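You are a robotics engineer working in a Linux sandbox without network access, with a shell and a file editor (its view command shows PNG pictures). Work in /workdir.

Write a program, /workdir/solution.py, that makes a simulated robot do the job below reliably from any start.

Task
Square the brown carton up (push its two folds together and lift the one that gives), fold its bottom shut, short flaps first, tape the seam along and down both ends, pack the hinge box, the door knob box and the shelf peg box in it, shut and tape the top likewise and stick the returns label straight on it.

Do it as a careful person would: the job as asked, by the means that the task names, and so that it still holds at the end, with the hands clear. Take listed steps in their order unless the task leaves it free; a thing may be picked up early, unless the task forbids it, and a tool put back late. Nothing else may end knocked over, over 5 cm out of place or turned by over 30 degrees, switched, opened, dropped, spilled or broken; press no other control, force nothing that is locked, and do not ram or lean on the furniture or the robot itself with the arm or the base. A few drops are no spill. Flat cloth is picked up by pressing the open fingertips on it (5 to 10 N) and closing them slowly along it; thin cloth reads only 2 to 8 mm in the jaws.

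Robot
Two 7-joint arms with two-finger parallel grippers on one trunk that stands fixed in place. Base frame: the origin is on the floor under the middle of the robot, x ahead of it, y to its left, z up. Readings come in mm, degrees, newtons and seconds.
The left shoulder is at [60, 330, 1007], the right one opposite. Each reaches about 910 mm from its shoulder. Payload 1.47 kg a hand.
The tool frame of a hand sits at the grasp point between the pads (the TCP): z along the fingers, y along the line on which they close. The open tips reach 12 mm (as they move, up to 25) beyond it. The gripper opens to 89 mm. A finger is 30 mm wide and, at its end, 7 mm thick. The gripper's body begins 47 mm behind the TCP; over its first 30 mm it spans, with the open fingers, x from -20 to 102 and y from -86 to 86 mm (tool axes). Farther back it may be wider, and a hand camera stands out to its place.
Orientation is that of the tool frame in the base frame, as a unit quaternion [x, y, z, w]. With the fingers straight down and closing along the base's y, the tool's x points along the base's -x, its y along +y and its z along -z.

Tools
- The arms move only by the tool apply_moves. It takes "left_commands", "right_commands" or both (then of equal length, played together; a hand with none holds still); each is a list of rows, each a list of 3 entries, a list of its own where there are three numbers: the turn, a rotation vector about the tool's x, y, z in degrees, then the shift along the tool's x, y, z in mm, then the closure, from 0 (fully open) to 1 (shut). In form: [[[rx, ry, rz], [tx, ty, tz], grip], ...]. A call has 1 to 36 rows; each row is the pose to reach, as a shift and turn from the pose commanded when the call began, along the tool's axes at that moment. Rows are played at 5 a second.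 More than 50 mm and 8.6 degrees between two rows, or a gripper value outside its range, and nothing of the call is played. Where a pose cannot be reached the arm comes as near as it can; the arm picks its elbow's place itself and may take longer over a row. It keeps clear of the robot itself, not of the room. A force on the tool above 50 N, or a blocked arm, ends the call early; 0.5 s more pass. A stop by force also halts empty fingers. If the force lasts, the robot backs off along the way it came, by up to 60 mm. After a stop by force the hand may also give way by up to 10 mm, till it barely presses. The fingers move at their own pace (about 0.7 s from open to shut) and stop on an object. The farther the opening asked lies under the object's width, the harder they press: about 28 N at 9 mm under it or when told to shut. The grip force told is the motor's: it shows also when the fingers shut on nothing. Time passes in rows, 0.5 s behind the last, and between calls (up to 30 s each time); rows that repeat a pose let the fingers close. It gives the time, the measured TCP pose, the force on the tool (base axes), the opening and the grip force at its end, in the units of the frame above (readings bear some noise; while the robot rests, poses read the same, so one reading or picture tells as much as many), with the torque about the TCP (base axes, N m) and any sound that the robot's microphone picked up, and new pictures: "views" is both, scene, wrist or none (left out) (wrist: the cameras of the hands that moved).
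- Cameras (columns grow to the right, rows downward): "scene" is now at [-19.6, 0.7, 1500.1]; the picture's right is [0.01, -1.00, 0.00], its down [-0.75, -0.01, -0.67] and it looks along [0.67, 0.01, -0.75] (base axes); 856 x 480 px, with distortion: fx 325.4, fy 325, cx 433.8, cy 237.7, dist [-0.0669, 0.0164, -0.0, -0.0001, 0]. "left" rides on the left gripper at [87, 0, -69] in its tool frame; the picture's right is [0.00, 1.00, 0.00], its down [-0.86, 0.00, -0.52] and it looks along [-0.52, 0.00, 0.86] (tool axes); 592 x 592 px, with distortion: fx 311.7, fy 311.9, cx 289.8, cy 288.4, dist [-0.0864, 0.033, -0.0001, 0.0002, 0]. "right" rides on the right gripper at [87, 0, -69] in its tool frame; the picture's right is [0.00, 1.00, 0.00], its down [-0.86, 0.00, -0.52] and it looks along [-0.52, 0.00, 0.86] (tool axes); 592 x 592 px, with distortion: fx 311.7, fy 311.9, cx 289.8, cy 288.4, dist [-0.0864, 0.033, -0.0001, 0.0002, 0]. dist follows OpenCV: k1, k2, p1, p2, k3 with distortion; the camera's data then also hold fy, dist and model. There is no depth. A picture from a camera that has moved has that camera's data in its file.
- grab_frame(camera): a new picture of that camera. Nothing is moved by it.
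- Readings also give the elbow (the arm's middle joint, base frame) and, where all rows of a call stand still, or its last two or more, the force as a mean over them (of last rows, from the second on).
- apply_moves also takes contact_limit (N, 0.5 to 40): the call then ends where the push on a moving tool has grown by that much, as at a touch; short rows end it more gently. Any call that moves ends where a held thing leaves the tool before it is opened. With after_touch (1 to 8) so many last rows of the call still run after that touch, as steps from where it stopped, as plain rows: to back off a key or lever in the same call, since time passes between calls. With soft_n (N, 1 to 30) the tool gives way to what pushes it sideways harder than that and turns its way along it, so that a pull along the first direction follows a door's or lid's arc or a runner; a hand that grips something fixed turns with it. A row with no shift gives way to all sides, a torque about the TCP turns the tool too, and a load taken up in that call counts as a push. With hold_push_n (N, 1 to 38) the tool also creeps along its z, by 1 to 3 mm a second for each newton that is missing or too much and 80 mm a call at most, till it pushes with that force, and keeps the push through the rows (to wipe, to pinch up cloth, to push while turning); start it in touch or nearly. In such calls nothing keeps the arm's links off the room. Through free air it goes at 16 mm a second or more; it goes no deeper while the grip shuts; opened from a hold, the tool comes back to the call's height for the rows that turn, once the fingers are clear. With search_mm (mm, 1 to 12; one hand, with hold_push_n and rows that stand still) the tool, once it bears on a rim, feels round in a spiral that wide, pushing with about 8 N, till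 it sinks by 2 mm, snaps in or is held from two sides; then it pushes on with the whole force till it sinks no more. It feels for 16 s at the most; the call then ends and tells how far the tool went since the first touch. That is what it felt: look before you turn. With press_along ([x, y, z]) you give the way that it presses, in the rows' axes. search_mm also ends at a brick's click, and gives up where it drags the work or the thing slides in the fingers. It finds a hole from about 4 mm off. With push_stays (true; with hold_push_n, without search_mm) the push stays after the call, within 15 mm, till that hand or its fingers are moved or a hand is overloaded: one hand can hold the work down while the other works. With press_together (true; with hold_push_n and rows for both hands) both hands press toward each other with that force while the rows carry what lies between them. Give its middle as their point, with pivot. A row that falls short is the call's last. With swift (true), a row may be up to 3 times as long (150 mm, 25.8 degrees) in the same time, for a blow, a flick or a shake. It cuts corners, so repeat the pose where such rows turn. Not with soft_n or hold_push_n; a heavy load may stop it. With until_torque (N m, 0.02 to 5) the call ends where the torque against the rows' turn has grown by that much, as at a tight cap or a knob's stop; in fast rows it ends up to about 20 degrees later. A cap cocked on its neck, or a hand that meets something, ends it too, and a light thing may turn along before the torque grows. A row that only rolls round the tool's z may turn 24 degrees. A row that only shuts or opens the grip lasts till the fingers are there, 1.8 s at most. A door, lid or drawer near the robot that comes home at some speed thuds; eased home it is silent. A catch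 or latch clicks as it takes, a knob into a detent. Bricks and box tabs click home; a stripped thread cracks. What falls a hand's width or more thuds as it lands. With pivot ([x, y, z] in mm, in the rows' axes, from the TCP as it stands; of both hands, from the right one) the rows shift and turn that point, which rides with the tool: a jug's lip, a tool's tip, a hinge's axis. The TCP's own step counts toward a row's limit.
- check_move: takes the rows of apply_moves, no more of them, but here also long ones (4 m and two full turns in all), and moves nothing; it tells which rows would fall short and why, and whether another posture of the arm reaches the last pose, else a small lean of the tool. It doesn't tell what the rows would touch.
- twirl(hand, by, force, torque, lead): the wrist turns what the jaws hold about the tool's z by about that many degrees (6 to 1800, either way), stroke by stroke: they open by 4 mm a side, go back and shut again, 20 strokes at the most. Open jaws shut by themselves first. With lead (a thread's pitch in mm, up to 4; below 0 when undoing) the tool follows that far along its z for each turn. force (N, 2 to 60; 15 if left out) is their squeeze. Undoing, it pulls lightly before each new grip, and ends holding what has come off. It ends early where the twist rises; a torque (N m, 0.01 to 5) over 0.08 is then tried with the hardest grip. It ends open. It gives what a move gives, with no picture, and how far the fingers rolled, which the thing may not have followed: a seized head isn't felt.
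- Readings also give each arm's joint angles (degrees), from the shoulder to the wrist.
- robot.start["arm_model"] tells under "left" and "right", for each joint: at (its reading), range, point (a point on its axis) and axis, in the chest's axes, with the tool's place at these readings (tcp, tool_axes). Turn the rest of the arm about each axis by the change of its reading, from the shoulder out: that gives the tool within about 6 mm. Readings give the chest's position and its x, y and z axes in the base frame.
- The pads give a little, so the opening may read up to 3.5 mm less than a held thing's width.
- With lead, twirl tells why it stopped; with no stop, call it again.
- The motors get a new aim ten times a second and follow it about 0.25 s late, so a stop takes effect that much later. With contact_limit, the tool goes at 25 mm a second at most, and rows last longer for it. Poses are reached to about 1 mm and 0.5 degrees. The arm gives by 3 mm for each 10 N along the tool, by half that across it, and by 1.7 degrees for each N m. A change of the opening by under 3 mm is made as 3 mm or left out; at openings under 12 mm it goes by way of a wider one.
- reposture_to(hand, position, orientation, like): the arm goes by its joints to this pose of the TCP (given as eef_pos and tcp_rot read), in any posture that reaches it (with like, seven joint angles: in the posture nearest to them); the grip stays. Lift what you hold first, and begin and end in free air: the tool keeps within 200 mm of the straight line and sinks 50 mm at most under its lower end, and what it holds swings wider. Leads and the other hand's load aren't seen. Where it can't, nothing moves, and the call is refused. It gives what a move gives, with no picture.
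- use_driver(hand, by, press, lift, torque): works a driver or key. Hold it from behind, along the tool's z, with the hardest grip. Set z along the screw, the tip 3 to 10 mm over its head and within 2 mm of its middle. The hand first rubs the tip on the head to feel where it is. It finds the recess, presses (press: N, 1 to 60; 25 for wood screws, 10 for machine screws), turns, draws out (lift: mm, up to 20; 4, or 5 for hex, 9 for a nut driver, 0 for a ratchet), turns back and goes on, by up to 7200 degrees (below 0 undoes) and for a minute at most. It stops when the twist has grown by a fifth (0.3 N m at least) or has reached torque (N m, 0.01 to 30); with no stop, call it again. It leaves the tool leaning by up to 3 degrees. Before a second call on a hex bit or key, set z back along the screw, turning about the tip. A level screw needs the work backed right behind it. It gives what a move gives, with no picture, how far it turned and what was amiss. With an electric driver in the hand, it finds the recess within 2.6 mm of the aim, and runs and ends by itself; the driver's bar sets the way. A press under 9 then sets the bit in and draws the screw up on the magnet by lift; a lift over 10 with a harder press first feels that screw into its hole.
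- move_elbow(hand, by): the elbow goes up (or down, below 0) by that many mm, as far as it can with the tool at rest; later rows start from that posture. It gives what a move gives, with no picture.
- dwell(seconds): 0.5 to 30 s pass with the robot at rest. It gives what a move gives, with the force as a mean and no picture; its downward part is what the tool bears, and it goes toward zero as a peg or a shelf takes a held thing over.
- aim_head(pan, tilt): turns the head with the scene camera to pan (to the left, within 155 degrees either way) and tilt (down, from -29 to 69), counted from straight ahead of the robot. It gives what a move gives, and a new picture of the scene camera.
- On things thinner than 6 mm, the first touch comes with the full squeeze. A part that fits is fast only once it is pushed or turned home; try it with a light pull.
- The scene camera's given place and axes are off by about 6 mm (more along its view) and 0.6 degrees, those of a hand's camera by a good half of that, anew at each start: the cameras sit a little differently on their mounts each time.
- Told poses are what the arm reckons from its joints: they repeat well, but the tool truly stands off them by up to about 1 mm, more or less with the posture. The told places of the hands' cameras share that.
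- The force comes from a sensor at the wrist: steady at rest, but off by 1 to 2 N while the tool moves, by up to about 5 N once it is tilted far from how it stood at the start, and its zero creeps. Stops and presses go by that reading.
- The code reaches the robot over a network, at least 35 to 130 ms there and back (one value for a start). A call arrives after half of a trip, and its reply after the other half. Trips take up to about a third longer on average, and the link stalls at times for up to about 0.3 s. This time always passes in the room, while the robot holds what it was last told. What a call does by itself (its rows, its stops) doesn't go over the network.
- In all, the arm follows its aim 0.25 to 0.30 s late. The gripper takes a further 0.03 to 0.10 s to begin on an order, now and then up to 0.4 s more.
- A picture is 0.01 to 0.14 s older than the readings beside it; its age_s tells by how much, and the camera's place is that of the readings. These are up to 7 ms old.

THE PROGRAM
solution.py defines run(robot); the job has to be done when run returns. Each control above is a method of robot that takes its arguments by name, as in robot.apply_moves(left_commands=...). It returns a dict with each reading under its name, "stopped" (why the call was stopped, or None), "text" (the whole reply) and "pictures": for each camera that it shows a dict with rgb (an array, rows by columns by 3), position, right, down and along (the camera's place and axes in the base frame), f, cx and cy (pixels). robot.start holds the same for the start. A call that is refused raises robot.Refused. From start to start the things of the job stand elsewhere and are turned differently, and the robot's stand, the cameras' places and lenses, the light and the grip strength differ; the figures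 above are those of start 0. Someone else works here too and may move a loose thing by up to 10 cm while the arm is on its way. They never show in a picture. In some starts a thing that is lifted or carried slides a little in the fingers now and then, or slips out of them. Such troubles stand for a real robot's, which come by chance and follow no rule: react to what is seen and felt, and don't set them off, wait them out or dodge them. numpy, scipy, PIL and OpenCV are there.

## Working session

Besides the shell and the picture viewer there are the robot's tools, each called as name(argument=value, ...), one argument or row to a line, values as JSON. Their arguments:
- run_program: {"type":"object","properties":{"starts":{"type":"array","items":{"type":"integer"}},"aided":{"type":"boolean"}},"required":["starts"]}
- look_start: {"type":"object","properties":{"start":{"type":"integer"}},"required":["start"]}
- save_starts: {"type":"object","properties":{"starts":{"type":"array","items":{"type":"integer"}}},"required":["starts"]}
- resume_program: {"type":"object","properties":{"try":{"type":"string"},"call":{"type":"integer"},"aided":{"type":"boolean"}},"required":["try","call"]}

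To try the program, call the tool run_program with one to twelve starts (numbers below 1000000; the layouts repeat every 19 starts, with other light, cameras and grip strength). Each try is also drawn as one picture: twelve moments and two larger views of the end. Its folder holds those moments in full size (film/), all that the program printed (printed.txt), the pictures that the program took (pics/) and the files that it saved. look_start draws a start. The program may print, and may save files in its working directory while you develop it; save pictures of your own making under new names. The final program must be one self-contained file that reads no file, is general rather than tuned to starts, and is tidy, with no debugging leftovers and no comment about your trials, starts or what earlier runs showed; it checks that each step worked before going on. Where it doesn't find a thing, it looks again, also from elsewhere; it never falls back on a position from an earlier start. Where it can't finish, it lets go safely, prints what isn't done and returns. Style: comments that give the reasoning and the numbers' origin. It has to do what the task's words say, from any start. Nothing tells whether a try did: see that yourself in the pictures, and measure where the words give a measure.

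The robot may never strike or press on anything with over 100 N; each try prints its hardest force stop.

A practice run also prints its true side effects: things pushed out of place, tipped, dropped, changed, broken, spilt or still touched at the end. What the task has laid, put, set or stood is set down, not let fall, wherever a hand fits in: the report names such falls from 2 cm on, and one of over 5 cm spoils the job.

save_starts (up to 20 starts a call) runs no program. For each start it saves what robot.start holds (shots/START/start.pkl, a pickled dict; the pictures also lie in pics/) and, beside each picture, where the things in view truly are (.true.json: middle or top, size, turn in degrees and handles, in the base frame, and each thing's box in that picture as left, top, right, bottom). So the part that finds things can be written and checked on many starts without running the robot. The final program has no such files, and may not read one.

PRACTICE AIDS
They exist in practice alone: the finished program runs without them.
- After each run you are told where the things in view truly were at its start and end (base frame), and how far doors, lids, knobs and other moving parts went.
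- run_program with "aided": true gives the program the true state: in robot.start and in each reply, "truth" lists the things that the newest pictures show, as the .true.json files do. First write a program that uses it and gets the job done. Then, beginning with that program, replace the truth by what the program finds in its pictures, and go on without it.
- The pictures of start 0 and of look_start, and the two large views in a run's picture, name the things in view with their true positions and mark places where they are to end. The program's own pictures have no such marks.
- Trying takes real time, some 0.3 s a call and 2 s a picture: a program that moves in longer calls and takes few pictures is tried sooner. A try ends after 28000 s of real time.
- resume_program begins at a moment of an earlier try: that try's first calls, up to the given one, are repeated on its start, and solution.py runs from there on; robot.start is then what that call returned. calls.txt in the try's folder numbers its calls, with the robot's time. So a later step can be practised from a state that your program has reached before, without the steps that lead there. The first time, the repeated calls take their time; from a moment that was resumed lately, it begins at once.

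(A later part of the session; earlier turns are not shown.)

```bash
cd /workdir; python3 -c "
import pickle,numpy as np
for i in range(19):
    s=pickle.load(open(f'shots/{i}/start.pkl','rb'))
    p=s['pictures']['scene']
    print(i,s['left_eef_pos'],s['right_eef_pos'],s['left_joint angles'],s['right_joint angles'],s['chest position'],s['head pan, tilt'],p['position'],p['f'],p['rgb'].shape, s['pictures']['left']['f'], s['pictures']['left']['rgb'].shape)
"
```

```text
0 [446.8, 120.2, 1004.5] [404.5, -225.4, 1047.6] [40.7, -7.0, -11.6, 118.3, -1.5, 68.7, -150.3] [77.4, -37.2, -45.3, 125.1, -25.6, 83.4, -138.4] [-0.1, -0.1, 1007.0] [0.5, 48.3] [-1.9600e+01  7.0000e-01  1.5001e+03] 325.4 (480, 856, 3) 311.7 (592, 592, 3)
1 [433.5, 162.6, 1021.9] [387.5, -253.4, 1065.6] [39.6, -13.6, -13.9, 121.7, -3.5, 71.6, -152.8] [74.1, -42.6, -42.0, 125.5, -27.0, 88.9, -139.0] [0.0, 0.1, 1007.0] [-8.8, 49.9] [ -22.1  -12.4 1497.7] 410.7 (480, 856, 3) 311.7 (592, 592, 3)
2 [441.3, 137.9, 1050.5] [434.2, -159.8, 1005.8] [49.3, -10.9, -20.5, 114.0, -3.8, 76.3, -150.0] [83.1, -21.4, -51.5, 123.2, -17.6, 71.4, -140.6] [0.2, 0.2, 1007.0] [5.6, 49.3] [ -20.9    7.9 1498.6] 364.6 (480, 856, 3) 311.7 (592, 592, 3)
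3 [453.1, 94.6, 994.1] [410.8, -212.7, 1064.9] [26.1, -3.1, 4.7, 116.0, 0.3, 67.1, -149.3] [79.5, -34.1, -45.7, 120.6, -23.7, 85.2, -138.7] [-0.1, -0.0, 1006.9] [-0.7, 45.6] [-1.710e+01 -1.100e+00  1.504e+03] 405.9 (480, 856, 3) 311.7 (592, 592, 3)
4 [456.6, 276.4, 1024.9] [515.5, -131.0, 955.8] [69.0, -26.4, -51.3, 122.1, -21.0, 76.1, -153.9] [1.4, 6.3, 23.0, 111.8, -2.7, 62.4, -154.4] [0.1, 0.1, 1007.0] [10.4, 50.5] [ -23.1   14.5 1496.9] 323.2 (480, 856, 3) 311.7 (592, 592, 3)
5 [437.7, 150.7, 1007.8] [499.7, -264.3, 1016.5] [39.7, -11.5, -13.2, 122.1, -2.8, 69.1, -152.2] [72.3, -13.0, -58.6, 115.5, -11.7, 71.8, -162.0] [-0.1, 0.0, 1007.1] [3.1, 46.6] [ -18.1    4.6 1502.6] 391.6 (480, 856, 3) 311.7 (592, 592, 3)
6 [468.3, 257.4, 960.9] [437.6, -151.4, 1042.9] [86.3, -29.9, -67.0, 127.2, -29.6, 68.3, -145.8] [83.2, -20.0, -49.8, 116.7, -15.5, 76.9, -141.2] [-0.0, 0.1, 1007.0] [4.4, 51.0] [ -22.5    6.1 1496.3] 343.7 (480, 856, 3) 311.7 (592, 592, 3)
7 [427.4, 175.6, 1057.6] [467.5, -185.8, 992.3] [39.3, -16.2, -14.3, 118.1, -3.9, 77.6, -153.6] [102.5, -32.5, -69.9, 119.8, -31.3, 74.8, -134.9] [-0.0, -0.1, 1007.0] [-9.0, 51.5] [ -23.7  -12.5 1495.6] 323.4 (480, 856, 3) 311.7 (592, 592, 3)
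8 [385.4, 69.0, 1063.3] [394.1, -243.2, 1065.4] [39.9, -12.1, -1.1, 113.9, -0.2, 78.1, -141.1] [75.2, -40.3, -42.8, 124.3, -26.2, 87.7, -138.9] [0.1, -0.2, 1007.0] [-0.7, 49.1] [-2.030e+01 -1.000e+00  1.499e+03] 324.9 (480, 856, 3) 311.7 (592, 592, 3)
9 [450.8, 667.5, 995.4] [560.3, -220.8, 967.1] [-37.5, 8.0, -3.5, 102.6, 0.5, 69.5, 138.8] [-56.7, 38.3, 86.9, 104.7, -39.6, 76.7, -139.9] [-0.1, -0.1, 1007.1] [1.4, 46.3] [ -17.7    2.1 1503. ] 330.3 (480, 856, 3) 311.7 (592, 592, 3)
10 [462.2, 24.3, 1035.8] [424.0, -324.0, 1046.9] [25.0, 5.2, 12.9, 99.6, -1.2, 75.3, -141.8] [-64.5, -39.0, 48.5, 124.1, 28.2, 84.9, 153.9] [0.2, 0.0, 1007.1] [-28.4, 50.9] [ -31.8  -37.9 1496.4] 345.8 (480, 856, 3) 311.7 (592, 592, 3)
11 [387.4, 53.9, 1065.1] [409.2, -343.1, 1044.5] [40.8, -9.9, -0.6, 111.5, -0.1, 78.5, -139.9] [-60.9, -38.8, 43.5, 127.2, 25.8, 83.6, 152.6] [0.0, 0.0, 1006.9] [-11.8, 50.9] [ -23.8  -16.4 1496.5] 385.2 (480, 856, 3) 311.7 (592, 592, 3)
12 [439.4, 229.7, 1006.6] [424.0, -186.5, 1060.5] [76.9, -29.0, -52.0, 126.1, -23.6, 74.1, -144.7] [82.4, -28.6, -48.1, 118.2, -21.1, 82.4, -139.0] [-0.0, -0.1, 1007.1] [-0.5, 49.3] [-2.0600e+01 -8.0000e-01  1.4986e+03] 347.2 (480, 856, 3) 311.7 (592, 592, 3)
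13 [526.9, 140.7, 970.9] [489.3, -284.7, 1010.8] [10.5, 6.5, 12.1, 108.7, -1.5, 64.9, -156.8] [73.6, -19.3, -60.0, 118.6, -17.5, 72.1, -159.3] [0.1, -0.1, 1007.0] [-15.6, 55.5] [ -29.8  -20.1 1490.2] 362.4 (480, 856, 3) 311.7 (592, 592, 3)
14 [564.3, 218.6, 969.8] [497.9, -297.4, 981.1] [124.6, -38.1, -94.2, 103.3, -39.1, 77.0, -140.2] [84.2, -23.5, -71.2, 120.4, -23.9, 69.4, -156.6] [-0.1, 0.0, 1006.9] [-8.2, 51.9] [ -24.   -11.3 1495. ] 420.9 (480, 856, 3) 311.7 (592, 592, 3)
15 [443.5, 131.0, 1023.5] [468.0, -246.7, 1010.2] [48.2, -9.4, -19.3, 117.1, -3.2, 71.9, -149.9] [90.8, -34.6, -64.3, 120.1, -31.3, 78.5, -142.1] [0.0, 0.0, 1007.2] [-5.7, 50.0] [ -21.6   -8.  1497.6] 324.2 (480, 856, 3) 311.7 (592, 592, 3)
16 [452.6, 96.1, 992.4] [413.3, -295.6, 1057.2] [30.6, -3.3, 0.1, 116.4, 0.0, 66.9, -149.1] [61.3, -35.4, -41.6, 124.4, -22.7, 84.1, -152.1] [-0.2, -0.0, 1007.0] [-0.8, 47.9] [-1.9100e+01 -1.2000e+00  1.5007e+03] 377.0 (480, 856, 3) 311.7 (592, 592, 3)
17 [460.9, 170.6, 973.6] [434.0, -160.6, 1008.0] [45.2, -8.1, -22.4, 124.0, -3.4, 63.4, -155.6] [83.0, -21.6, -51.3, 122.9, -17.6, 71.9, -140.6] [-0.1, -0.0, 1006.9] [3.9, 51.4] [ -22.8    5.4 1495.7] 430.5 (480, 856, 3) 311.7 (592, 592, 3)
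18 [504.4, 94.9, 961.2] [482.8, -289.5, 1017.5] [4.2, 7.3, 24.8, 109.8, -3.4, 63.7, -149.5] [71.4, -21.1, -57.6, 118.9, -18.4, 73.6, -159.0] [-0.0, 0.2, 1007.0] [3.4, 51.8] [ -23.2    4.8 1495.1] 370.2 (480, 856, 3) 311.7 (592, 592, 3)
```

View /workdir/shots/18/pics/000_scene.png

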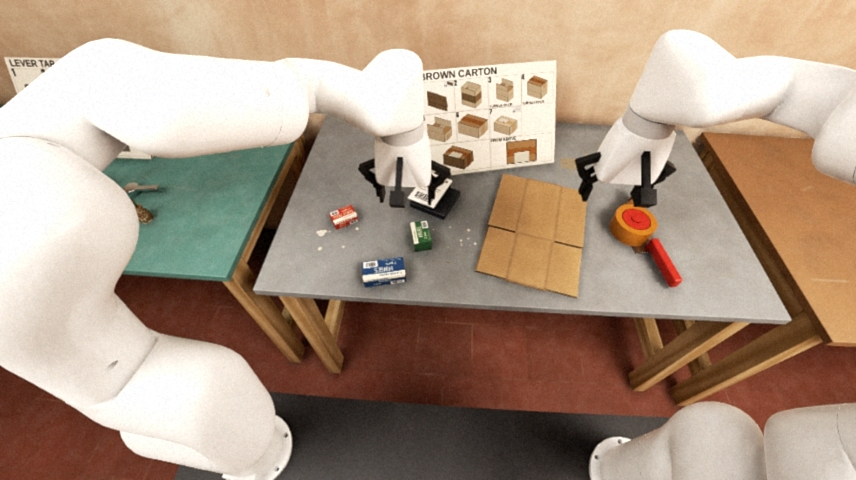

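```bash
cd /workdir; python3 -c "
import pickle,numpy as np,cv2
s=pickle.load(open('shots/3/start.pkl','rb'))
im=s['pictures']['scene']['rgb'][70:195,410:575]
cv2.imwrite('v/card.png',cv2.resize(im,None,fx=7,fy=7,interpolation=cv2.INTER_CUBIC)[:,:,::-1])
"
```

```text
(no output)
```

View /workdir/v/card.png

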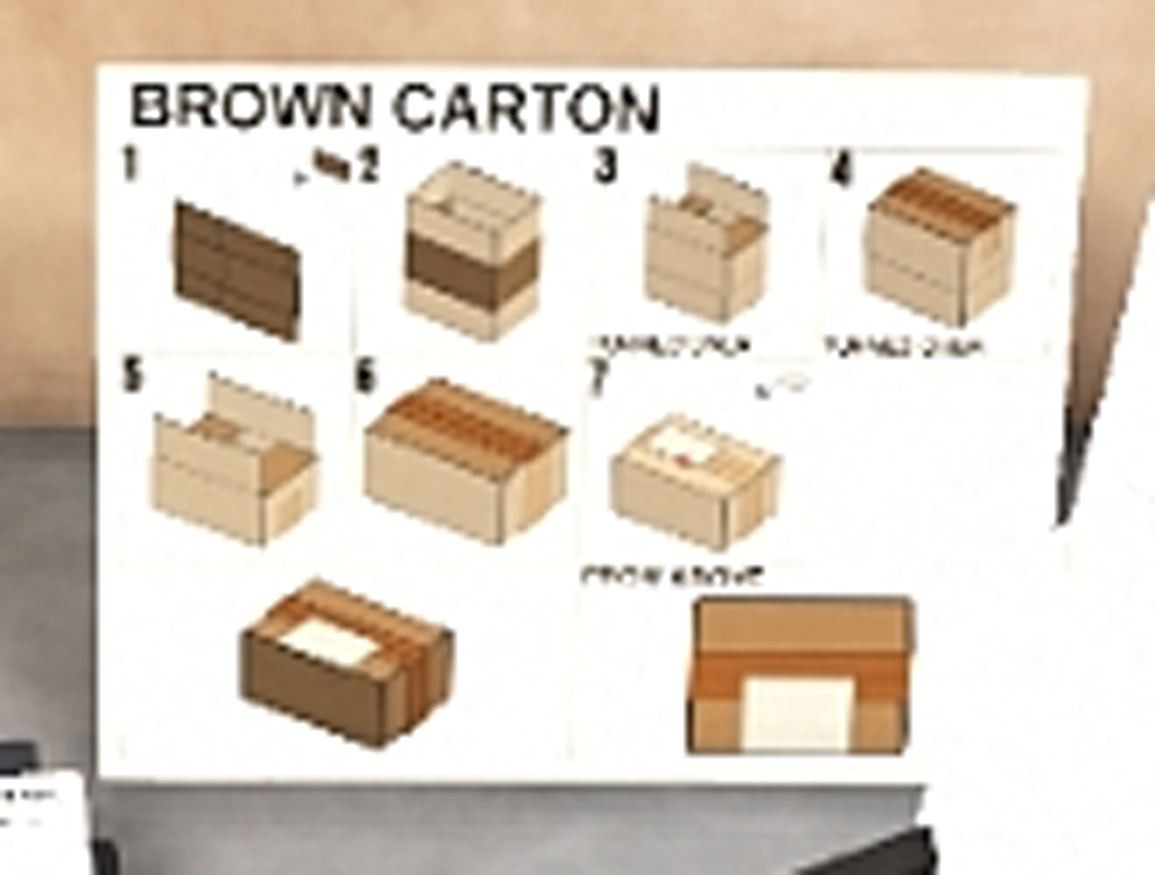

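```bash
mkdir -p /workdir/dev && cd /workdir/dev && cat > lib0.py <<'EOF'
import numpy as np, cv2, pickle, json, time
from scipy.spatial.transform import Rotation as Rot
np.set_printoptions(precision=1, suppress=True, linewidth=200)
A = lambda *v: np.array(v, float)
def unit(v):
    v = np.asarray(v, float); return v / np.linalg.norm(v)
def rot(axis, deg): return Rot.from_rotvec(unit(axis) * np.radians(deg)).as_matrix()
def frame(z, x):
    """tool orientation with fingers along z and camera side towards x"""
    z = unit(z); x = np.asarray(x, float); x = unit(x - z * (x @ z))
    return np.column_stack([x, np.cross(z, x), z])
UP = A(0, 0, 1)
DOWN = frame(-UP, A(-1, 0, 0))
def angle(Ra, Rb): return np.degrees(Rot.from_matrix(Ra.T @ Rb).magnitude())
class Bot:
    def __init__(s, robot):
        s.r = robot; s.last = robot.start
        s.cmd = {h: s.pose(h) for h in ('left', 'right')}
        s.grip = {h: (0.0 if s.last[h + '_width'] > 85 else 1.0) for h in ('left', 'right')}
        s.n = 0
    def pose(s, h): return np.array(s.last[h + '_eef_pos'], float), Rot.from_quat(s.last[h + '_tcp_rot']).as_matrix()
    def force(s, h): return np.array(s.last[h + '_ft_force'], float)
    def moment(s, h): return np.array(s.last[h + '_moment'], float)
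    def width(s, h): return s.last[h + '_width']
    def rows(s, h, poses):
        p0, R0 = s.cmd[h]
        return [[np.degrees(Rot.from_matrix(R0.T @ R).as_rotvec()).round(3).tolist(), (R0.T @ (p - p0)).round(2).tolist(), float(g)] for p, R, g in poses]
    def play(s, paths, views=None, **kw):
        n = max(len(v) for v in paths.values())
        paths = {h: list(v) + [v[-1]] * (n - len(v)) for h, v in paths.items()}
        for k in range(0, n, 36):
            args = {h + '_commands': s.rows(h, v[k:k + 36]) for h, v in paths.items()}
            if views and k + 36 >= n: args['views'] = views
            s.last = s.r.apply_moves(**args, **kw)
            for h, v in paths.items():
                p, R, g = v[k:k + 36][-1]
                s.grip[h] = g
                pm, Rm = s.pose(h)
                s.cmd[h] = (p, R)
                if s.last['stopped'] or np.linalg.norm(pm - p) > 12 or angle(R, Rm) > 6 or 'hold_push_n' in kw or 'soft_n' in kw: s.cmd[h] = (pm, Rm)
            if s.last['stopped']:
                print('STOPPED', s.last['stopped']); break
        return s.last
    def line(s, a, b, step=45, turn=8):
        n = max(1, int(np.ceil(max(np.linalg.norm(b[0] - a[0]) / step, angle(a[1], b[1]) / turn))))
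        rv = Rot.from_matrix(a[1].T @ b[1]).as_rotvec()
        return [(a[0] + (b[0] - a[0]) * t, a[1] @ Rot.from_rotvec(rv * t).as_matrix(), b[2]) for t in np.arange(1, n + 1) / n]
    def path(s, h, *way, step=45, turn=8):
        cur = (*s.cmd[h], s.grip[h]); out = []
        for w in way:
            w = tuple(w) + (None,) * (3 - len(w))
            w = tuple(c if v is None else v for c, v in zip(cur, w))
            w = (np.asarray(w[0], float), w[1], w[2])
            out += s.line(cur, w, step, turn); cur = w
        return out
    def go(s, h, p=None, R=None, g=None, step=45, turn=8, **kw):
        return s.play({h: s.path(h, (p, R, g), step=step, turn=turn)}, **kw)
    def go2(s, l, r, step=45, turn=8, **kw):
        return s.play({'left': s.path('left', l, step=step, turn=turn), 'right': s.path('right', r, step=step, turn=turn)}, **kw)
    def snap(s, cam, name=None):
        rep = s.r.grab_frame(camera=cam)
        pic = rep['pictures'][cam]
        s.n += 1
        name = name or f'{s.n:03d}_{cam}'
        cv2.imwrite(name + '.png', pic['rgb'][:, :, ::-1])
        pickle.dump((pic, rep.get('truth')), open(name + '.pkl', 'wb'))
        s.truth = rep.get('truth')
        return pic
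    def say(s, tag, hands=('left', 'right')):
        print(tag, f"t={s.last['time_s']}", *[f"| {h[0]} p={s.pose(h)[0]} e={s.pose(h)[0]-s.cmd[h][0]} a={angle(s.pose(h)[1], s.cmd[h][1]):.1f} F={s.force(h)} w={s.width(h)}" for h in hands])
def look_pose(target, direction, dist, xside):
    """tool pose whose camera looks along direction at target from dist"""
    d = unit(direction)
    Rc = frame(d, xside)           # z along view, x towards picture top
    a = np.arcsin(0.52)
    R = Rc @ rot([0, 1, 0], np.degrees(a))
    cam = np.asarray(target, float) - d * dist
    return cam - R @ A(87, 0, -69), R
EOF
cat > mk.sh <<'EOF'
#!/bin/bash
cd /workdir/dev; cat "$@" > ../solution.py
EOF
chmod +x mk.sh
cat > e1.py <<'EOF'
def run(robot):
    import os
    print(os.getcwd(), os.listdir('.'))
    b = Bot(robot)
    print([k for k in robot.start], dir(robot))
    print(robot.start.get('truth'))
    gun = A(662, -506, 749)
    b.go2((A(450, 300, 1050), DOWN), (A(560, -500, 1000), DOWN))
    b.say('a'); print(b.last['text'])
    b.snap('right'); b.snap('scene')
    print(b.truth)
EOF
./mk.sh lib0.py e1.py
```

```text
(no output)
```

run_program(
  starts=[0],
  aided=true,
)

```text
start 0: the program ran to its end; ended at 3 s after 3 calls; force stops 0; side effects: none; picture: runs/003_start0/film.png
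truly, at the start (base frame, mm): brown carton middle [629.0, -155.0, 722.0], turned -90.0 degrees; hinge box middle [530.0, 106.0, 738.0], turned -142.0 degrees; brown carton inside top [584.0, -155.0, 798.0], turned -90.0 degrees; door knob box middle [532.0, 223.0, 739.0], turned 119.0 degrees; shelf peg box middle [667.0, 103.0, 735.0], turned 161.0 degrees; returns label middle [791.0, 58.0, 795.0], turned -121.0 degrees; brown carton back bottom flap middle [539.0, -305.0, 731.0], turned to 0.0 degrees (shut 90.0, open 0.0); brown carton front bottom flap middle [540.0, -155.0, 722.0], turned to 0.0 degrees (shut 90.0, open 0.0); brown carton left bottom flap middle [544.0, -120.0, 728.0], turned to 0.0 degrees (shut 90.0, open 0.0); brown carton back wall middle [628.0, -305.0, 731.0], turned to 178.0 degrees (shut 90.0, open 0.0); brown carton left wall middle [629.0, -120.0, 728.0], turned to 2.0 degrees (shut 90.0, open 0.0)
truly, at the end (base frame, mm): brown carton middle [629.0, -155.0, 722.0], turned -90.0 degrees; hinge box middle [530.0, 106.0, 738.0], turned -142.0 degrees; brown carton inside top [584.0, -155.0, 798.0], turned -90.0 degrees; door knob box middle [532.0, 223.0, 739.0], turned 119.0 degrees; shelf peg box middle [667.0, 103.0, 735.0], turned 161.0 degrees; returns label middle [791.0, 58.0, 795.0], turned -121.0 degrees; red tape gun middle [662.0, -556.0, 749.0], turned 10.0 degrees; brown carton right bottom flap middle [543.0, -340.0, 724.0], turned to -0.0 degrees (shut 90.0, open 0.0); brown carton right wall middle [628.0, -340.0, 724.0], turned to 2.0 degrees (shut 90.0, open 0.0); brown carton back bottom flap middle [539.0, -305.0, 731.0], turned to 0.0 degrees (shut 90.0, open 0.0); brown carton back wall middle [628.0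, -305.0, 731.0], turned to 178.0 degrees (shut 90.0, open 0.0); brown carton right top flap middle [713.0, -340.0, 724.0], turned to -0.0 degrees (shut 90.0, open 0.0); brown carton back top flap middle [717.0, -305.0, 731.0], turned to 0.0 degrees (shut 90.0, open 0.0); brown carton front bottom flap middle [540.0, -155.0, 722.0], turned to 0.0 degrees (shut 90.0, open 0.0)
truly, parts that move: brown carton back bottom flap turns from 90 (shut) to 0 (open) degrees: 0 at the start, 0 to 0 on the way, 0 at the end; brown carton front bottom flap turns from 90 (shut) to 0 (open) degrees: 0 at the start, 0 to 0 on the way, 0 at the end; brown carton left bottom flap turns from 90 (shut) to 0 (open) degrees: 0 at the start, 0 to 0 on the way, 0 at the end; brown carton back wall turns from 90 (shut) to 0 (open) degrees: 178 at the start, 178 to 178 on the way, 178 at the end; brown carton left wall turns from 90 (shut) to 0 (open) degrees: 2 at the start, 2 to 2 on the way, 2 at the end; brown carton back top flap turns from 90 (shut) to 0 (open) degrees: 0 at the start, 0 to 0 on the way, 0 at the end; brown carton right bottom flap turns from 90 (shut) to 0 (open) degrees: -0 at the start, -0 to -0 on the way, -0 at the end; brown carton right wall turns from 90 (shut) to 0 (open) degrees: 2 at the start, 2 to 2 on the way, 2 at the end
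n carton', 'centre': [629.0, -155.0, 722.0], 'size': [220.0, 101.0, 4.0], 'yaw': -90.0, 'tilt': 0, 'foot_top_z': [720.0, 723.0]}, {'name': 'hinge box', 'centre': [530.0, 106.0, 738.0], 'size': [100.0, 52.0, 36.0], 'yaw': -142.0, 'tilt': 0, 'foot_top_z': [720.0, 756.0]}, {'name': 'brown carton inside', 'top': [584.0, -155.0, 798.0], 'size': [208.0, 138.0], 'yaw': -90.0}, {'name': 'door knob box', 'centre': [532.0, 223.0, 739.0], 'size': [70.0, 45.0, 38.0], 'yaw': 119.0, 'tilt': 0, 'foot_top_z': [720.0, 758.0]}, {'name': 'shelf peg box', 'centre': [667.0, 103.0, 735.0], 'size': [65.0, 42.0, 30.0], 'yaw': 161.0, 'tilt': 0, 'foot_top_z': [720.0, 750.0]}, {'name': 'returns label', 'centre': [791.0, 58.0, 795.0], 'size': [76.0, 114.0, 0.0], 'yaw': -121.0, 'tilt': 0, 'foot_top_z': [794.0, 796.0]}, {'name': 'red tape gun', 'centre': [662.0, -556.0, 749.0], 'size': [307.0, 125.0, 58.0], 'yaw': 10.0, 'tilt': 0, 'foot_top_z': [720.0, 778.0], 'handles': [[573.0, -589.0, 749.0]]}, {'name': 'brown carton right bottom flap', 'centre': [543.0, -340.0, 724.0], 'handles': [[513.0, -316.0, 724.0]], 'moves': 'turns', 'axis': [0.0, 1.0, -0.03], 'pivot': [581.0, -340.0, 724.0], 'now': -0.0, 'shut_open': [90.0, 0.0]}, {'name': 'brown carton right wall', 'centre': [628.0, -340.0, 724.0], 'moves': 'turns', 'axis': [-1.0, 0.0, 0.0], 'pivot': [628.0, -265.0, 723.0], 'now': 2.0, 'shut_open': [90.0, 0.0]}, {'name': 'brown carton back bottom flap', 'centre': [539.0, -305.0, 731.0], 'handles': [[510.0, -340.0, 731.0]], 'moves': 'turns', 'axis': [0.0, -1.0, 0.0], 'pivot': [578.0, -305.0, 731.0], 'now': 0.0, 'shut_open': [90.0, 0.0]}, {'name': 'brown carton back wall', 'centre': [628.0, -305.0, 731.0], 'moves': 'turns', 'axis': [-1.0, 0.0, 0.0], 'pivot': [628.0, -415.0, 729.0], 'now': 178.0, 'shut_open':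 [90.0, 0.0]}, {'name': 'brown carton right top flap', 'centre': [713.0, -340.0, 724.0], 'handles': [[743.0, -340.0, 724.0]], 'moves': 'turns', 'axis': [0.0, -1.0, 0.03], 'pivot': [675.0, -340.0, 724.0], 'now': -0.0, 'shut_open': [90.0, 0.0]}, {'name': 'brown carton back top flap', 'centre': [717.0, -305.0, 731.0], 'handles': [[747.0, -305.0, 731.0]], 'moves': 'turns', 'axis': [0.0, 1.0, 0.0], 'pivot': [679.0, -305.0, 731.0], 'now': 0.0, 'shut_open': [90.0, 0.0]}, {'name': 'brown carton front bottom flap', 'centre': [540.0, -155.0, 722.0], 'handles': [[510.0, -119.0, 722.0]], 'moves': 'turns', 'axis': [0.0, 1.0, 0.0], 'pivot': [578.0, -155.0, 722.0], 'now': 0.0, 'shut_open': [90.0, 0.0]}]
```

```bash
cd /workdir; ls -R runs/003_start0; cut -c1-900 runs/003_start0/printed.txt; cat runs/003_start0/calls.txt
```

```text
runs/003_start0:
001_right.pkl
001_right.png
002_scene.pkl
002_scene.png
calls.txt
film
film.png
pics
printed.txt
solution.py

runs/003_start0/film:
00_0s.png
01_0s.png
02_0s.png
03_2s.png
04_2s.png
05_2s.png
06_2s.png
07_2s.png
08_2s.png
09_3s.png
10_3s.png
11_3s.png

runs/003_start0/pics:
000_left.json
000_left.png
000_right.json
000_right.png
000_scene.json
000_scene.png
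002_right.json
002_right.png
003_scene.json
003_scene.png
/workdir/runs/003_start0 ['.link', 'solution.py', 'printed.txt', 'pics']
['stopped', 'text', 'time_s', 'left_eef_pos', 'left_tcp_rot', 'left_ft_force', 'left_moment', 'left_width', 'left_grasp_force', 'left_joint angles', 'left_elbow', 'right_eef_pos', 'right_tcp_rot', 'right_ft_force', 'right_moment', 'right_width', 'right_grasp_force', 'right_joint angles', 'right_elbow', 'chest position', 'chest axes', 'head pan, tilt', 'truth', 'pictures', 'arm_model'] ['Refused', '__class__', '__delattr__', '__dict__', '__dir__', '__doc__', '__eq__', '__firstlineno__', '__format__', '__ge__', '__getattr__', '__getattribute__', '__getstate__', '__gt__', '__hash__', '__init__', '__init_subclass__', '__le__', '__lt__', '__module__', '__ne__', '__new__', '__reduce__', '__reduce_ex__', '__repr__', '__setattr__', '__sizeof__', '__static_attributes__', '__str__', '__subclasshook__', '__weakref__', '_answer', '_n', 'start']
[{'name': 'brown carton', 'centre': [629.0, -155.0, 722.0], 'size': [220.0, 101.0, 4.0], 'yaw': -90.0, 'tilt': 0, 'foot_top_z': [720.0, 723.0]}, {'name': 'hinge box', 'centre': [530.0, 106.0, 738.0], 'size': [100.0, 52.0, 36.0], 'yaw': -142.0, 'tilt': 0, 'foot_top_z': [720.0, 756.0]}, {'name': 'brown carton inside', 'top': [584.0, -155.0, 798.0], 'size': [208.0, 138.0], 'yaw': -90.0}, {'name': 'door knob box', 'centre': [532.0, 223.0, 739.0], 'size': [70.0, 45.0, 38.0], 'yaw': 119.0, 'tilt': 0, 'foot_top_z': [720.0, 758.0]}, {'name': 'shelf peg box', 'centre': [667.0, 103.0, 735.0], 'size': [65.0, 42.0, 30.0], 'yaw': 161.0, 'tilt': 0, 'foot_top_z': [720.0, 750.0]}, {'name': 'returns label', 'centre': [791.0, 58.0, 795.0], 'size': [76.0, 114.0, 0.0], 'yaw': -121.0, 'tilt': 0, 'foot_top_z': [794.0, 796.0]}, {'name':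 'brown carton back bottom flap', 'centre': [539.0, -305.0, 731.0], 'handle
a t=2.2 | l p=[ 449.5  300.  1049.8] e=[-0.5  0.  -0.2] a=0.0 F=[-0.3 -0.6  0.3] w=88.8 | r p=[ 560.  -500.4  999.7] e=[ 0.  -0.4 -0.3] a=0.1 F=[0.1 0.3 0.8] w=88.8
time_s: 2.2
left_eef_pos: [449.5, 300.0, 1049.8]
left_tcp_rot: [0.0, 1.0, 0.0, 0.0]
left_ft_force: [-0.3, -0.6, 0.3]
left_moment: [0.09, -0.04, 0.0]
left_width: 88.8
left_grasp_force: 0.0
left_joint angles: [31.2, -18.9, -22.8, 120.7, -7.4, 76.8, -168.8]
left_elbow: [28.8, 373.1, 1300.0]
right_eef_pos: [560.0, -500.4, 999.7]
right_tcp_rot: [0.0, 1.0, 0.001, 0.0]
right_ft_force: [0.1, 0.3, 0.8]
right_moment: [-0.04, 0.01, -0.01]
right_width: 88.8
right_grasp_force: 0.0
right_joint angles: [96.5, -41.8, -91.8, 96.3, -41.8, 84.0, -170.7]
right_elbow: [135.0, -519.1, 1224.1]
left joints allow a turn about the tool's z of: [10.0, -360.0]
right joints allow a turn about the tool's z of: [360.0, -10.0]
chest position: [-0.1, 0.0, 1007.0]
chest axes: [[1.0, 0.0, 0.0], [0.0, 1.0, -0.0001], [0.0, 0.0001, 1.0]]
head pan, tilt: [0.5, 48.3]
[{'name': 'brown carton', 'centre': [629.0, -155.0, 722.0], 'size': [220.0, 101.0, 4.0], 'yaw': -90.0, 'tilt': 0, 'foot_top_z': [720.0, 723.0]}, {'name': 'hinge box', 'centre': [530.0, 106.0, 738.0], 'size': [100.0, 52.0, 36.0], 'yaw': -142.0, 'tilt': 0, 'foot_top_z': [720.0, 756.0]}, {'name': 'brown carton inside', 'top': [584.0, -155.0, 798.0], 'size': [208.0, 138.0], 'yaw': -90.0}, {'name': 'door knob box', 'centre': [532.0, 223.0, 739.0], 'size': [70.0, 45.0, 38.0], 'yaw': 119.0, 'tilt': 0, 'foot_top_z': [720.0, 758.0]}, {'name': 'shelf peg box', 'centre': [667.0, 103.0, 735.0], 'size': [65.0, 42.0, 30.0], 'yaw': 161.0, 'tilt': 0, 'foot_top_z': [720.0, 750.0]}, {'name': 'returns label', 'centre': [791.0, 58.0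, 795.0], 'size': [76.0, 114.0, 0.0], 'yaw': -121.0, 'tilt': 0, 'foot_top_z': [794.0, 796.0]}, {'name': 'red tape gun', 'centre': [662.0, -556.0, 749.0], 'size': [307.0, 125.0, 5
1 2.2 s apply_moves
2 2.4 s grab_frame
3 2.5 s grab_frame
```

View /workdir/runs/003_start0/film.png

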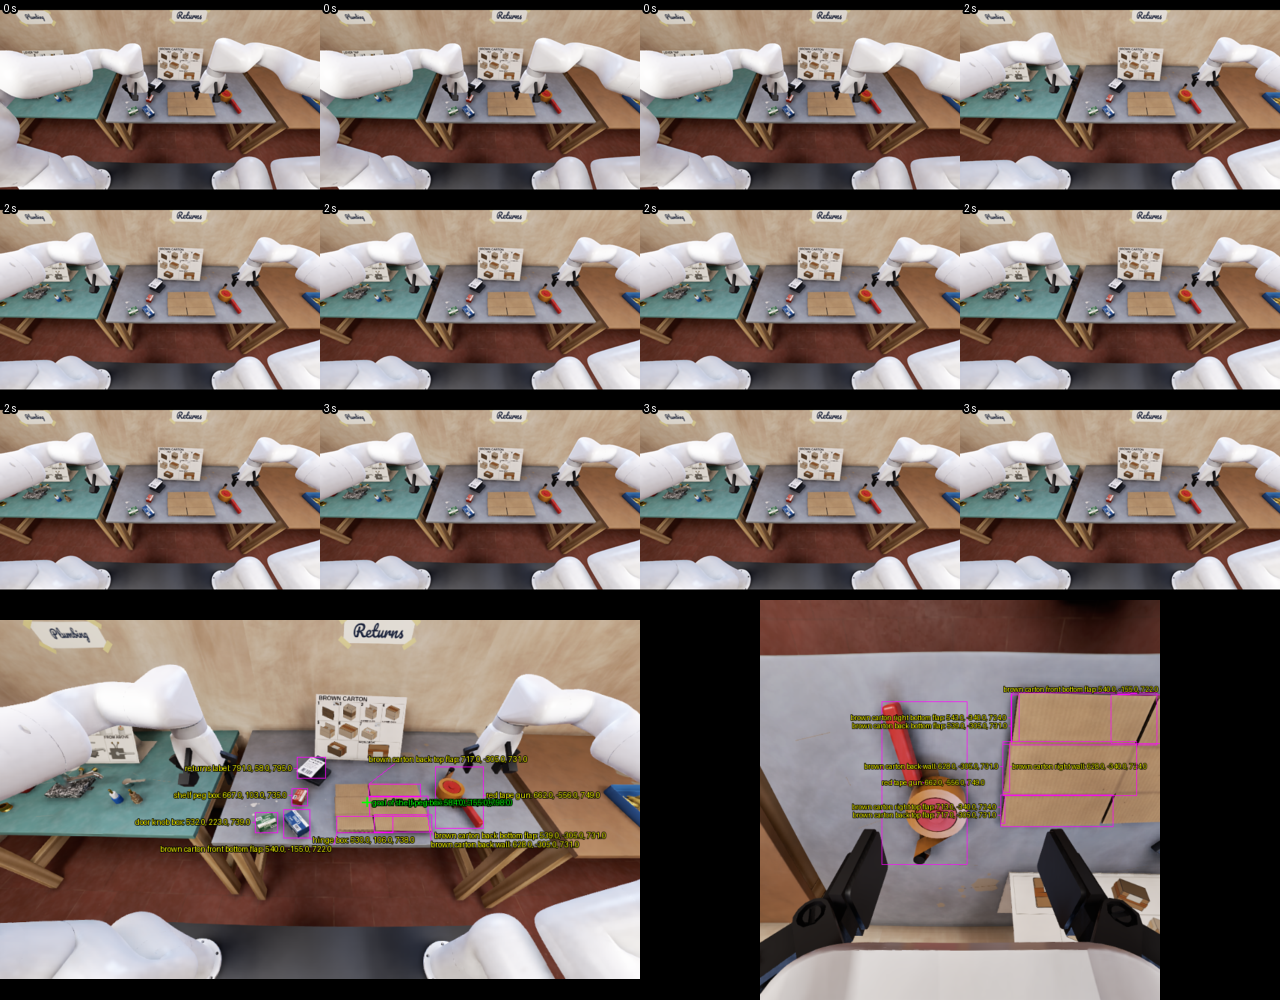

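```bash
cd /workdir/dev && cat > km.py <<'EOF'
from lib0 import *
np.set_printoptions(precision=3)
for st in (0,9):
  s=pickle.load(open(f'../shots/{st}/start.pkl','rb'))
  for h in ('left','right'):
    m=s['arm_model'][h]
    q=np.array(m['at']); P=np.array(m['point']); W=np.array(m['axis']); tcp=np.array(m['tcp']); TA=np.array(m['tool_axes']).T
    R=np.eye(3); t=np.zeros(3)
    print(h)
    for i in range(7):
        print(i, R@P[i]+t, R@W[i])
        Ri=rot(W[i],-q[i]); ti=P[i]-Ri@P[i]
        t=R@ti+t; R=R@Ri
    print('tcp',R@tcp+t); print(R@TA)
EOF
python3 km.py
```

```text
left
0 [ 60. 330.   0.] [ 0.  0. -1.]
1 [ 60. 330.   0.] [0. 1. 0.]
2 [ 59.994 329.937 292.997] [ 0. -0. -1.]
3 [112.473 329.998 293.016] [ 0.  1. -0.]
4 [ 34.981 329.979 635.529] [-0. -0. -1.]
5 [ 34.981 329.979 635.529] [ 0.  1. -0.]
6 [-41.054 330.043 732.569] [-0. -0. -1.]
tcp [-41.032 330.034 882.369]
[[-1. -0.  0.]
 [ 0. -1.  0.]
 [ 0.  0.  1.]]
right
0 [  60. -330.    0.] [0. 0. 1.]
1 [  60. -330.    0.] [-0.  1.  0.]
2 [  59.946 -330.044  292.994] [-0. -0.  1.]
3 [ 112.42  -329.947  292.973] [-0.  1. -0.]
4 [  34.826 -329.989  635.478] [0. 0. 1.]
5 [  34.826 -329.989  635.478] [-0.  1. -0.]
6 [ -41.177 -329.927  732.559] [0. 0. 1.]
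tcp [ -41.147 -329.918  882.36 ]
[[-1.  0.  0.]
 [-0. -1.  0.]
 [ 0.  0.  1.]]
left
0 [ 60. 330.   0.] [ 0.  0. -1.]
1 [ 60. 330.   0.] [0. 1. 0.]
2 [ 59.953 329.982 293.024] [-0. -0. -1.]
3 [112.484 329.99  292.993] [-0.  1.  0.]
4 [ 34.99  329.994 635.517] [-0.  0. -1.]
5 [ 34.99  329.994 635.517] [-0.  1.  0.]
6 [-40.997 330.021 732.498] [ 0.  0. -1.]
tcp [-40.923 330.045 882.298]
[[-1.  0. -0.]
 [-0. -1. -0.]
 [-0. -0.  1.]]
right
0 [  60. -330.    0.] [0. 0. 1.]
1 [  60. -330.    0.] [0. 1. 0.]
2 [  59.995 -330.027  292.946] [-0.  0.  1.]
3 [ 112.536 -329.967  293.015] [-0.  1. -0.]
4 [  35.054 -330.027  635.532] [0. 0. 1.]
5 [  35.054 -330.027  635.532] [-0.  1.  0.]
6 [ -40.856 -330.039  732.555] [ 0. -0.  1.]
tcp [ -40.786 -330.056  882.355]
[[-1.  0.  0.]
 [-0. -1. -0.]
 [ 0. -0.  1.]]
```

```bash
cd /workdir/dev && cat > kin.py <<'EOF'

# ---- arm model
JP = np.array([[0, 0, 0], [0, 0, 0], [0, 0, 293], [52.5, 0, 293], [-25, 0, 635.5], [-25, 0, 635.5], [-101, 0, 732.5]], float)
JT = A(-101, 0, 882.3)
QLO = A(-175, -116, -175, -3, -175, -95, -175); QHI = A(175, 118, 175, 181, 175, 178, 175)
SIDE = {'left': 1, 'right': -1}
def _r(ax, a):
    c, s = np.cos(a), np.sin(a)
    return np.array([[c, -s, 0], [s, c, 0], [0, 0, 1.]]) if ax == 2 else np.array([[c, 0, s], [0, 1, 0], [-s, 0, c]])
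def fk(h, q):
    sg = SIDE[h]; R = np.eye(3); t = A(60, 330 * sg, 1007); P = []; W = []
    for i in range(7):
        P.append(R @ JP[i] + t)
        if i % 2: W.append(R[:, 1].copy()); Ri = _r(1, np.radians(q[i]))
        else: W.append(-sg * R[:, 2]); Ri = _r(2, -sg * np.radians(q[i]))
        t = R @ (JP[i] - Ri @ JP[i]) + t; R = R @ Ri
    return R @ JT + t, R * A(-1, -1, 1), np.array(P), np.array(W)
def ik(h, p, R, q0, qref=None, it=60):
    q = np.array(q0, float)
    for k in range(it):
        pc, Rc, P, W = fk(h, q)
        e = np.r_[(p - pc) / 300, Rot.from_matrix(R @ Rc.T).as_rotvec()]
        J = np.vstack([np.cross(W, pc - P).T / 300, W.T])
        Ji = J.T @ np.linalg.inv(J @ J.T + 1e-3 * np.eye(6))
        dq = np.degrees(Ji @ e)
        if qref is not None and k < it - 15:
            dq += (np.eye(7) - Ji @ J) @ (qref - q) * 0.2
        elif np.abs(e).max() < 2e-4: break
        m = np.abs(dq).max()
        q = np.clip(q + dq * min(1, 20 / max(m, 1e-9)), QLO + 2, QHI - 2)
    pc, Rc, P, W = fk(h, q)
    return q, np.linalg.norm(p - pc) + 5 * angle(R, Rc)
def natural(h, p, R, swing=20):
    """elbow-up posture, the elbow swung outward by about swing degrees"""
    sg = SIDE[h]; w = p - 247 * R[:, 2] - A(60, 330 * sg, 1007)
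    az = -sg * np.degrees(np.arctan2(w[1], w[0]))
    best = None
    for q5, q6 in ((0, 60), (60, 50), (-60, 50), (0, -20)):
        for q7 in (-120, 0, 120):
            ref = A(az - swing, 20, swing, 90, 0, 50, 0)
            q, e = ik(h, p, R, A(az - swing, 20, swing, 90, q5, q6, q7), None, 40)
            c = e * 50 + np.abs((q - ref) * A(1, .3, 1, 0, .4, .2, .2)).sum() + 3 * np.maximum(0, np.abs(q[[4, 6]]) - 140).sum()
            if best is None or c < best[0]: best = (c, q, e)
    return best[1], best[2]
def _repost(s, h, p, R, like=None):
    if like is None:
        like, e = natural(h, p, R)
        if e > 2: print('IK residual', h, e)
    try:
        s.last = s.r.reposture_to(hand=h, position=[float(v) for v in p], orientation=Rot.from_matrix(R).as_quat().tolist(), like=[float(v) for v in like])
    except s.r.Refused as e:
        print('REFUSED', e); return False
    s.cmd[h] = (np.array(p, float), R) if not s.last['stopped'] else s.pose(h)
    if s.last['stopped']: print('STOPPED', s.last['stopped'])
    return True
Bot.repost = _repost
Bot.q = lambda s, h: np.array(s.last[h + '_joint angles'])
def project(pic, X):
    X = np.asarray(X, float); d = X - pic['position']
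    z = d @ pic['along']; x = d @ pic['right'] / z; y = d @ pic['down'] / z
    k1, k2, p1, p2, k3 = pic['dist']; r2 = x * x + y * y; k = 1 + r2 * (k1 + r2 * (k2 + r2 * k3))
    return np.stack([pic['f'] * (x * k + 2 * p1 * x * y + p2 * (r2 + 2 * x * x)) + pic['cx'], pic['fy'] * (y * k + p1 * (r2 + 2 * y * y) + 2 * p2 * x * y) + pic['cy']], -1)
def rays(pic, uv):
    K = np.array([[pic['f'], 0, pic['cx']], [0, pic['fy'], pic['cy']], [0, 0, 1]])
    n = cv2.undistortPoints(np.asarray(uv, float).reshape(-1, 1, 2), K, np.asarray(pic['dist'])).reshape(-1, 2)
    return n[:, :1] * pic['right'] + n[:, 1:] * pic['down'] + pic['along']
def on_plane(pic, uv, z):
    d = rays(pic, uv); return pic['position'] + d * ((z - pic['position'][2]) / d[:, 2])[:, None]
EOF
cat > e1.py <<'EOF'
def run(robot):
    b = Bot(robot)
    FW = frame(-UP, A(1, 0, 0))
    b.go('left', A(450, 250, 1050))
    b.repost('right', A(560, -500, 1000), FW); print(b.last['text'])
    gun = A(690, -550, 749)
    def view(h, name, tgt, d, dist, xs=UP, lift=True):
        p, R = look_pose(tgt, d, dist, xs)
        print(name, p, natural(h, p, R))
        b.repost(h, p + A(0, 0, 60), R); b.go(h, p); b.say(name, [h]); print(b.q(h)); b.snap(h, name)
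        b.go(h, p + A(0, 0, 100))
    view('right', 'gun_top', gun, A(0, 0, -1), 190, A(1, 0, 0))
    view('right', 'gun_top2', gun + A(60, 15, 0), A(0, 0, -1), 170, A(0, 1, 0))
    view('right', 'gun_l', gun + A(30, 0, 0), A(0, -1, -0.9), 200)
    view('right', 'gun_r', gun + A(30, 0, 0), A(0.2, 1, -0.9), 200)
    view('right', 'cart_f', A(503, -230, 725), A(1, 0, -0.9), 200)
    view('right', 'card', A(930, -200, 850), A(1, 0, -0.45), 260)
    b.repost('right', A(500, -450, 1000), FW)
    lab = A(791, 58, 795)
    view('left', 'lab_f', lab, A(1, -0.6, -0.7), 200)
    view('left', 'lab_s', lab, A(0.2, -1, -0.6), 200)
EOF
./mk.sh lib0.py kin.py e1.py; python3 -c "
exec(open('../solution.py').read())
s=pickle.load(open('../shots/0/start.pkl','rb'))
for h in SIDE: print(fk(h,s[h+'_joint angles'])[:2], s[h+'_eef_pos'])
t=time.time();print(natural('right',A(560,-500,1000),frame(-UP, A(1, 0, 0))));print(time.time()-t)
"
```

```text
(array([ 446.4,  120.2, 1004.1]), array([[-1.,  0., -0.],
       [ 0.,  1.,  0.],
       [ 0.,  0., -1.]])) [446.8, 120.2, 1004.5]
(array([ 404.5, -225. , 1048. ]), array([[-1.,  0.,  0.],
       [ 0.,  1.,  0.],
       [-0.,  0., -1.]])) [404.5, -225.4, 1047.6]
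(array([-39.6,  10.9,  22.9,  99. ,  -4.5,  70.9, -15.6]), np.float64(0.0008211952434027812))
0.021654844284057617
```

run_program(
  starts=[0],
)

```text
start 0: the program ran to its end; ended at 60 s after 35 calls; force stops 1, the hardest at 107 N; side effects: none; picture: runs/004_start0/film.png
truly, at the start (base frame, mm): brown carton middle [629.0, -155.0, 722.0], turned -90.0 degrees; hinge box middle [530.0, 106.0, 738.0], turned -142.0 degrees; brown carton inside top [584.0, -155.0, 798.0], turned -90.0 degrees; door knob box middle [532.0, 223.0, 739.0], turned 119.0 degrees; shelf peg box middle [667.0, 103.0, 735.0], turned 161.0 degrees; returns label middle [791.0, 58.0, 795.0], turned -121.0 degrees; brown carton back bottom flap middle [539.0, -305.0, 731.0], turned to 0.0 degrees (shut 90.0, open 0.0); brown carton front bottom flap middle [540.0, -155.0, 722.0], turned to 0.0 degrees (shut 90.0, open 0.0); brown carton left bottom flap middle [544.0, -120.0, 728.0], turned to 0.0 degrees (shut 90.0, open 0.0); brown carton back wall middle [628.0, -305.0, 731.0], turned to 178.0 degrees (shut 90.0, open 0.0); brown carton left wall middle [629.0, -120.0, 728.0], turned to 2.0 degrees (shut 90.0, open 0.0)
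truly, at the end (base frame, mm): brown carton middle [629.0, -155.0, 722.0], turned -90.0 degrees; hinge box middle [530.0, 106.0, 738.0], turned -142.0 degrees; brown carton inside top [584.0, -155.0, 798.0], turned -90.0 degrees; door knob box middle [532.0, 220.0, 739.0], turned 120.0 degrees; shelf peg box middle [667.0, 103.0, 735.0], turned 161.0 degrees; returns label middle [791.0, 58.0, 795.0], turned -121.0 degrees; label feeder middle [813.0, 45.0, 757.0], turned -121.0 degrees; brown carton right bottom flap middle [543.0, -340.0, 724.0], turned to -0.0 degrees (shut 90.0, open 0.0); brown carton back bottom flap middle [539.0, -305.0, 731.0], turned to 0.0 degrees (shut 90.0, open 0.0); brown carton right wall middle [628.0, -340.0, 724.0], turned to 2.0 degrees (shut 90.0, open 0.0); brown carton back wall middle [628.0, -305.0, 731.0], turned to 178.0 degrees (shut 90.0, open 0.0); red tape gun middle [659.0, -586.0, 749.0], turned 5.0 degrees; brown carton left top flap middle [714.0, -120.0, 728.0], turned to 0.0 degrees (shut 90.0, open 0.0); brown carton left wall middle [629.0, -120.0, 728.0], turned to 2.0 degrees (shut 90.0, open 0.0); brown carton front top flap middle [717.0, -155.0, 722.0], turned to 0.0 degrees (shut 90.0, open 0.0); brown carton back top flap middle [717.0, -305.0, 731.0], turned to 0.0 degrees (shut 90.0, open 0.0)
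truly, parts that move: brown carton back bottom flap turns from 90 (shut) to 0 (open) degrees: 0 at the start, 0 to 0 on the way, 0 at the end; brown carton front bottom flap turns from 90 (shut) to 0 (open) degrees: 0 at the start, 0 to 0 on the way, 0 at the end; brown carton left bottom flap turns from 90 (shut) to 0 (open) degrees: 0 at the start, 0 to 0 on the way, 0 at the end; brown carton back wall turns from 90 (shut) to 0 (open) degrees: 178 at the start, 178 to 178 on the way, 178 at the end; brown carton left wall turns from 90 (shut) to 0 (open) degrees: 2 at the start, 2 to 2 on the way, 2 at the end; brown carton back top flap turns from 90 (shut) to 0 (open) degrees: 0 at the start, 0 to 0 on the way, 0 at the end; brown carton front top flap turns from 90 (shut) to 0 (open) degrees: 0 at the start, 0 to 0 on the way, 0 at the end; brown carton left top flap turns from 90 (shut) to 0 (open) degrees: 0 at the start, 0 to 0 on the way, 0 at the end
0.0, 1.0]]
head pan, tilt: [0.5, 48.3]
gun_top [ 651.6 -550.   834.8] (array([-48.6,  30.5,  27.9, 116.5,   1.6,   7.7, -29.1]), np.float64(0.00047924839806076235))
gun_top t=7.7 | r p=[ 651.3 -550.3  834.9] e=[-0.3 -0.3  0.1] a=0.3 F=[0.1 0.  0.6] w=88.8
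[-47.2  30.1  26.7 116.3   5.6   8.2 -32.6]
gun_top2 [ 750.  -573.4  814.8] (array([ -31.9,   80.9,   23.4,   17.3,    3.1,   95.4, -114.3]), np.float64(70.81600292501842))
IK residual right 77.72787516702702
REFUSED it found no way there; nothing moved
gun_top2 t=11.1 | r p=[ 749.4 -573.   813.8] e=[-0.6  0.4 -1. ] a=0.2 F=[-0.1 -0.1 -0.1] w=88.8
[-36.3  47.3  19.   88.8  -0.7  17.  -26.2]
gun_l [ 720.  -453.1  784.5] (array([  7.1,  75.1,   7.1,  53.8, -81.4,  94.4, 130.5]), np.float64(0.003016103613415108))
gun_l t=17.7 | r p=[ 719.6 -453.   785. ] e=[-0.4  0.1  0.5] a=0.0 F=[0.2 0.1 0.1] w=88.8
[  9.1  74.7   2.7  54.1 -77.5  92.5 130.3]
gun_r [ 700.9 -645.4  783.6] (array([ -58.1,   96.3,   64.3,   27.6,    0.5,  102.6, -111.3]), np.float64(127.62106241958591))
IK residual right 113.13356828618254
REFUSED it found no way there; nothing moved
STOPPED stopped in row 5 (right hand): the force on the tool passed its limit at 107 N (the readings are from after the stop); the commanded pose is now the measured one
gun_r t=21.9 | r p=[ 708.6 -616.4  809.2] e=[0. 0. 0.] a=0.0 F=[ 0.3 -0.6  1.1] w=88.8
[ -5.1  65.2  -0.5  67.1 -84.5  77.8 132.4]
cart_f [ 406.1 -230.   760.5] (array([ 69.8,  77.4, -16.4, 155.1,  54.5, -93. ,  52.2]), np.float64(0.11633674211793647))
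REFUSED it found no way there; nothing moved
cart_f t=27.2 | r p=[ 406.4 -228.1  756.2] e=[ 0.3  1.9 -4.3] a=1.0 F=[ 0.8 -0.3 -0.1] w=88.8
[ 27.8  52.   19.7 105.8 -53.4 105.7 171.6]
card [ 772.1 -200.   878.9] (array([ 12.1,  69.9,   6. ,  87.4,  13.7, -76.3, -10.9]), np.float64(0.002386687547162405))
card t=37.1 | r p=[ 772.5 -199.7  878.6] e=[ 0.4  0.3 -0.3] a=0.2 F=[-0.1  0.2  0.3] w=88.8
[  59.8   62.4  -51.5  103.9 -146.6   52.9 -156.1]
lab_f [703.6 110.4 811.4] (array([ -5.6,  73.9,  21.7,  98.4, -29.8, -72.4, -13.7]), np.float64(0.007551292003389566))
lab_f t=50.3 | l p=[705.9 112.8 822. ] e=[ 2.3  2.4 10.6] a=1.3 F=[0.8 0.6 0.4] w=88.8
[ 59.1 111.1 -76.2  98.   27.3 -74.5  78.6]
lab_s [771.  158.1 810.5] (array([ -17.6,   80.3,   26.7,   53.3,   69.7,   74.2, -129.2]), np.float64(0.0022459319582230955))
lab_s t=58.3 | l p=[770.5 157.8 810.2] e=[-0.5 -0.3 -0.3] a=0.1 F=[0.  1.3 0.3] w=88.8
[ -16.4   79.8   24.1   53.1   72.1   75.5 -129.5]
```

```bash
cd /workdir; cat > dev/mont.py <<'EOF'
import sys,cv2,numpy as np,glob,os
# usage: mont.py out cols scale files...
out,cols,sc=sys.argv[1],int(sys.argv[2]),float(sys.argv[3])
ims=[]
for f in sys.argv[4:]:
    crop=None
    if '@' in f: f,c=f.split('@'); crop=list(map(int,c.split(',')))
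    im=cv2.imread(f)
    if crop: im=im[crop[1]:crop[3],crop[0]:crop[2]]
    im=cv2.resize(im,None,fx=sc,fy=sc,interpolation=cv2.INTER_CUBIC if sc>1 else cv2.INTER_AREA)
    cv2.putText(im,os.path.basename(f)[:-4],(4,16),0,0.55,(0,0,0),3);cv2.putText(im,os.path.basename(f)[:-4],(4,16),0,0.55,(0,255,255),1)
    ims.append(im)
H=max(i.shape[0] for i in ims);W=max(i.shape[1] for i in ims)
ims=[np.pad(i,((0,H-i.shape[0]),(0,W-i.shape[1]),(0,0))) for i in ims]
while len(ims)%cols: ims.append(ims[0]*0)
cv2.imwrite('/workdir/v/'+out+'.png',np.vstack([np.hstack(ims[k:k+cols]) for k in range(0,len(ims),cols)]))
EOF
cd runs/004_start0; python3 ../../dev/mont.py a 2 1.4 gun_top.png gun_top2.png gun_l.png gun_r.png;  python3 ../../dev/mont.py b 2 1.4 cart_f.png card.png lab_f.png lab_s.png
```

```text
(no output)
```

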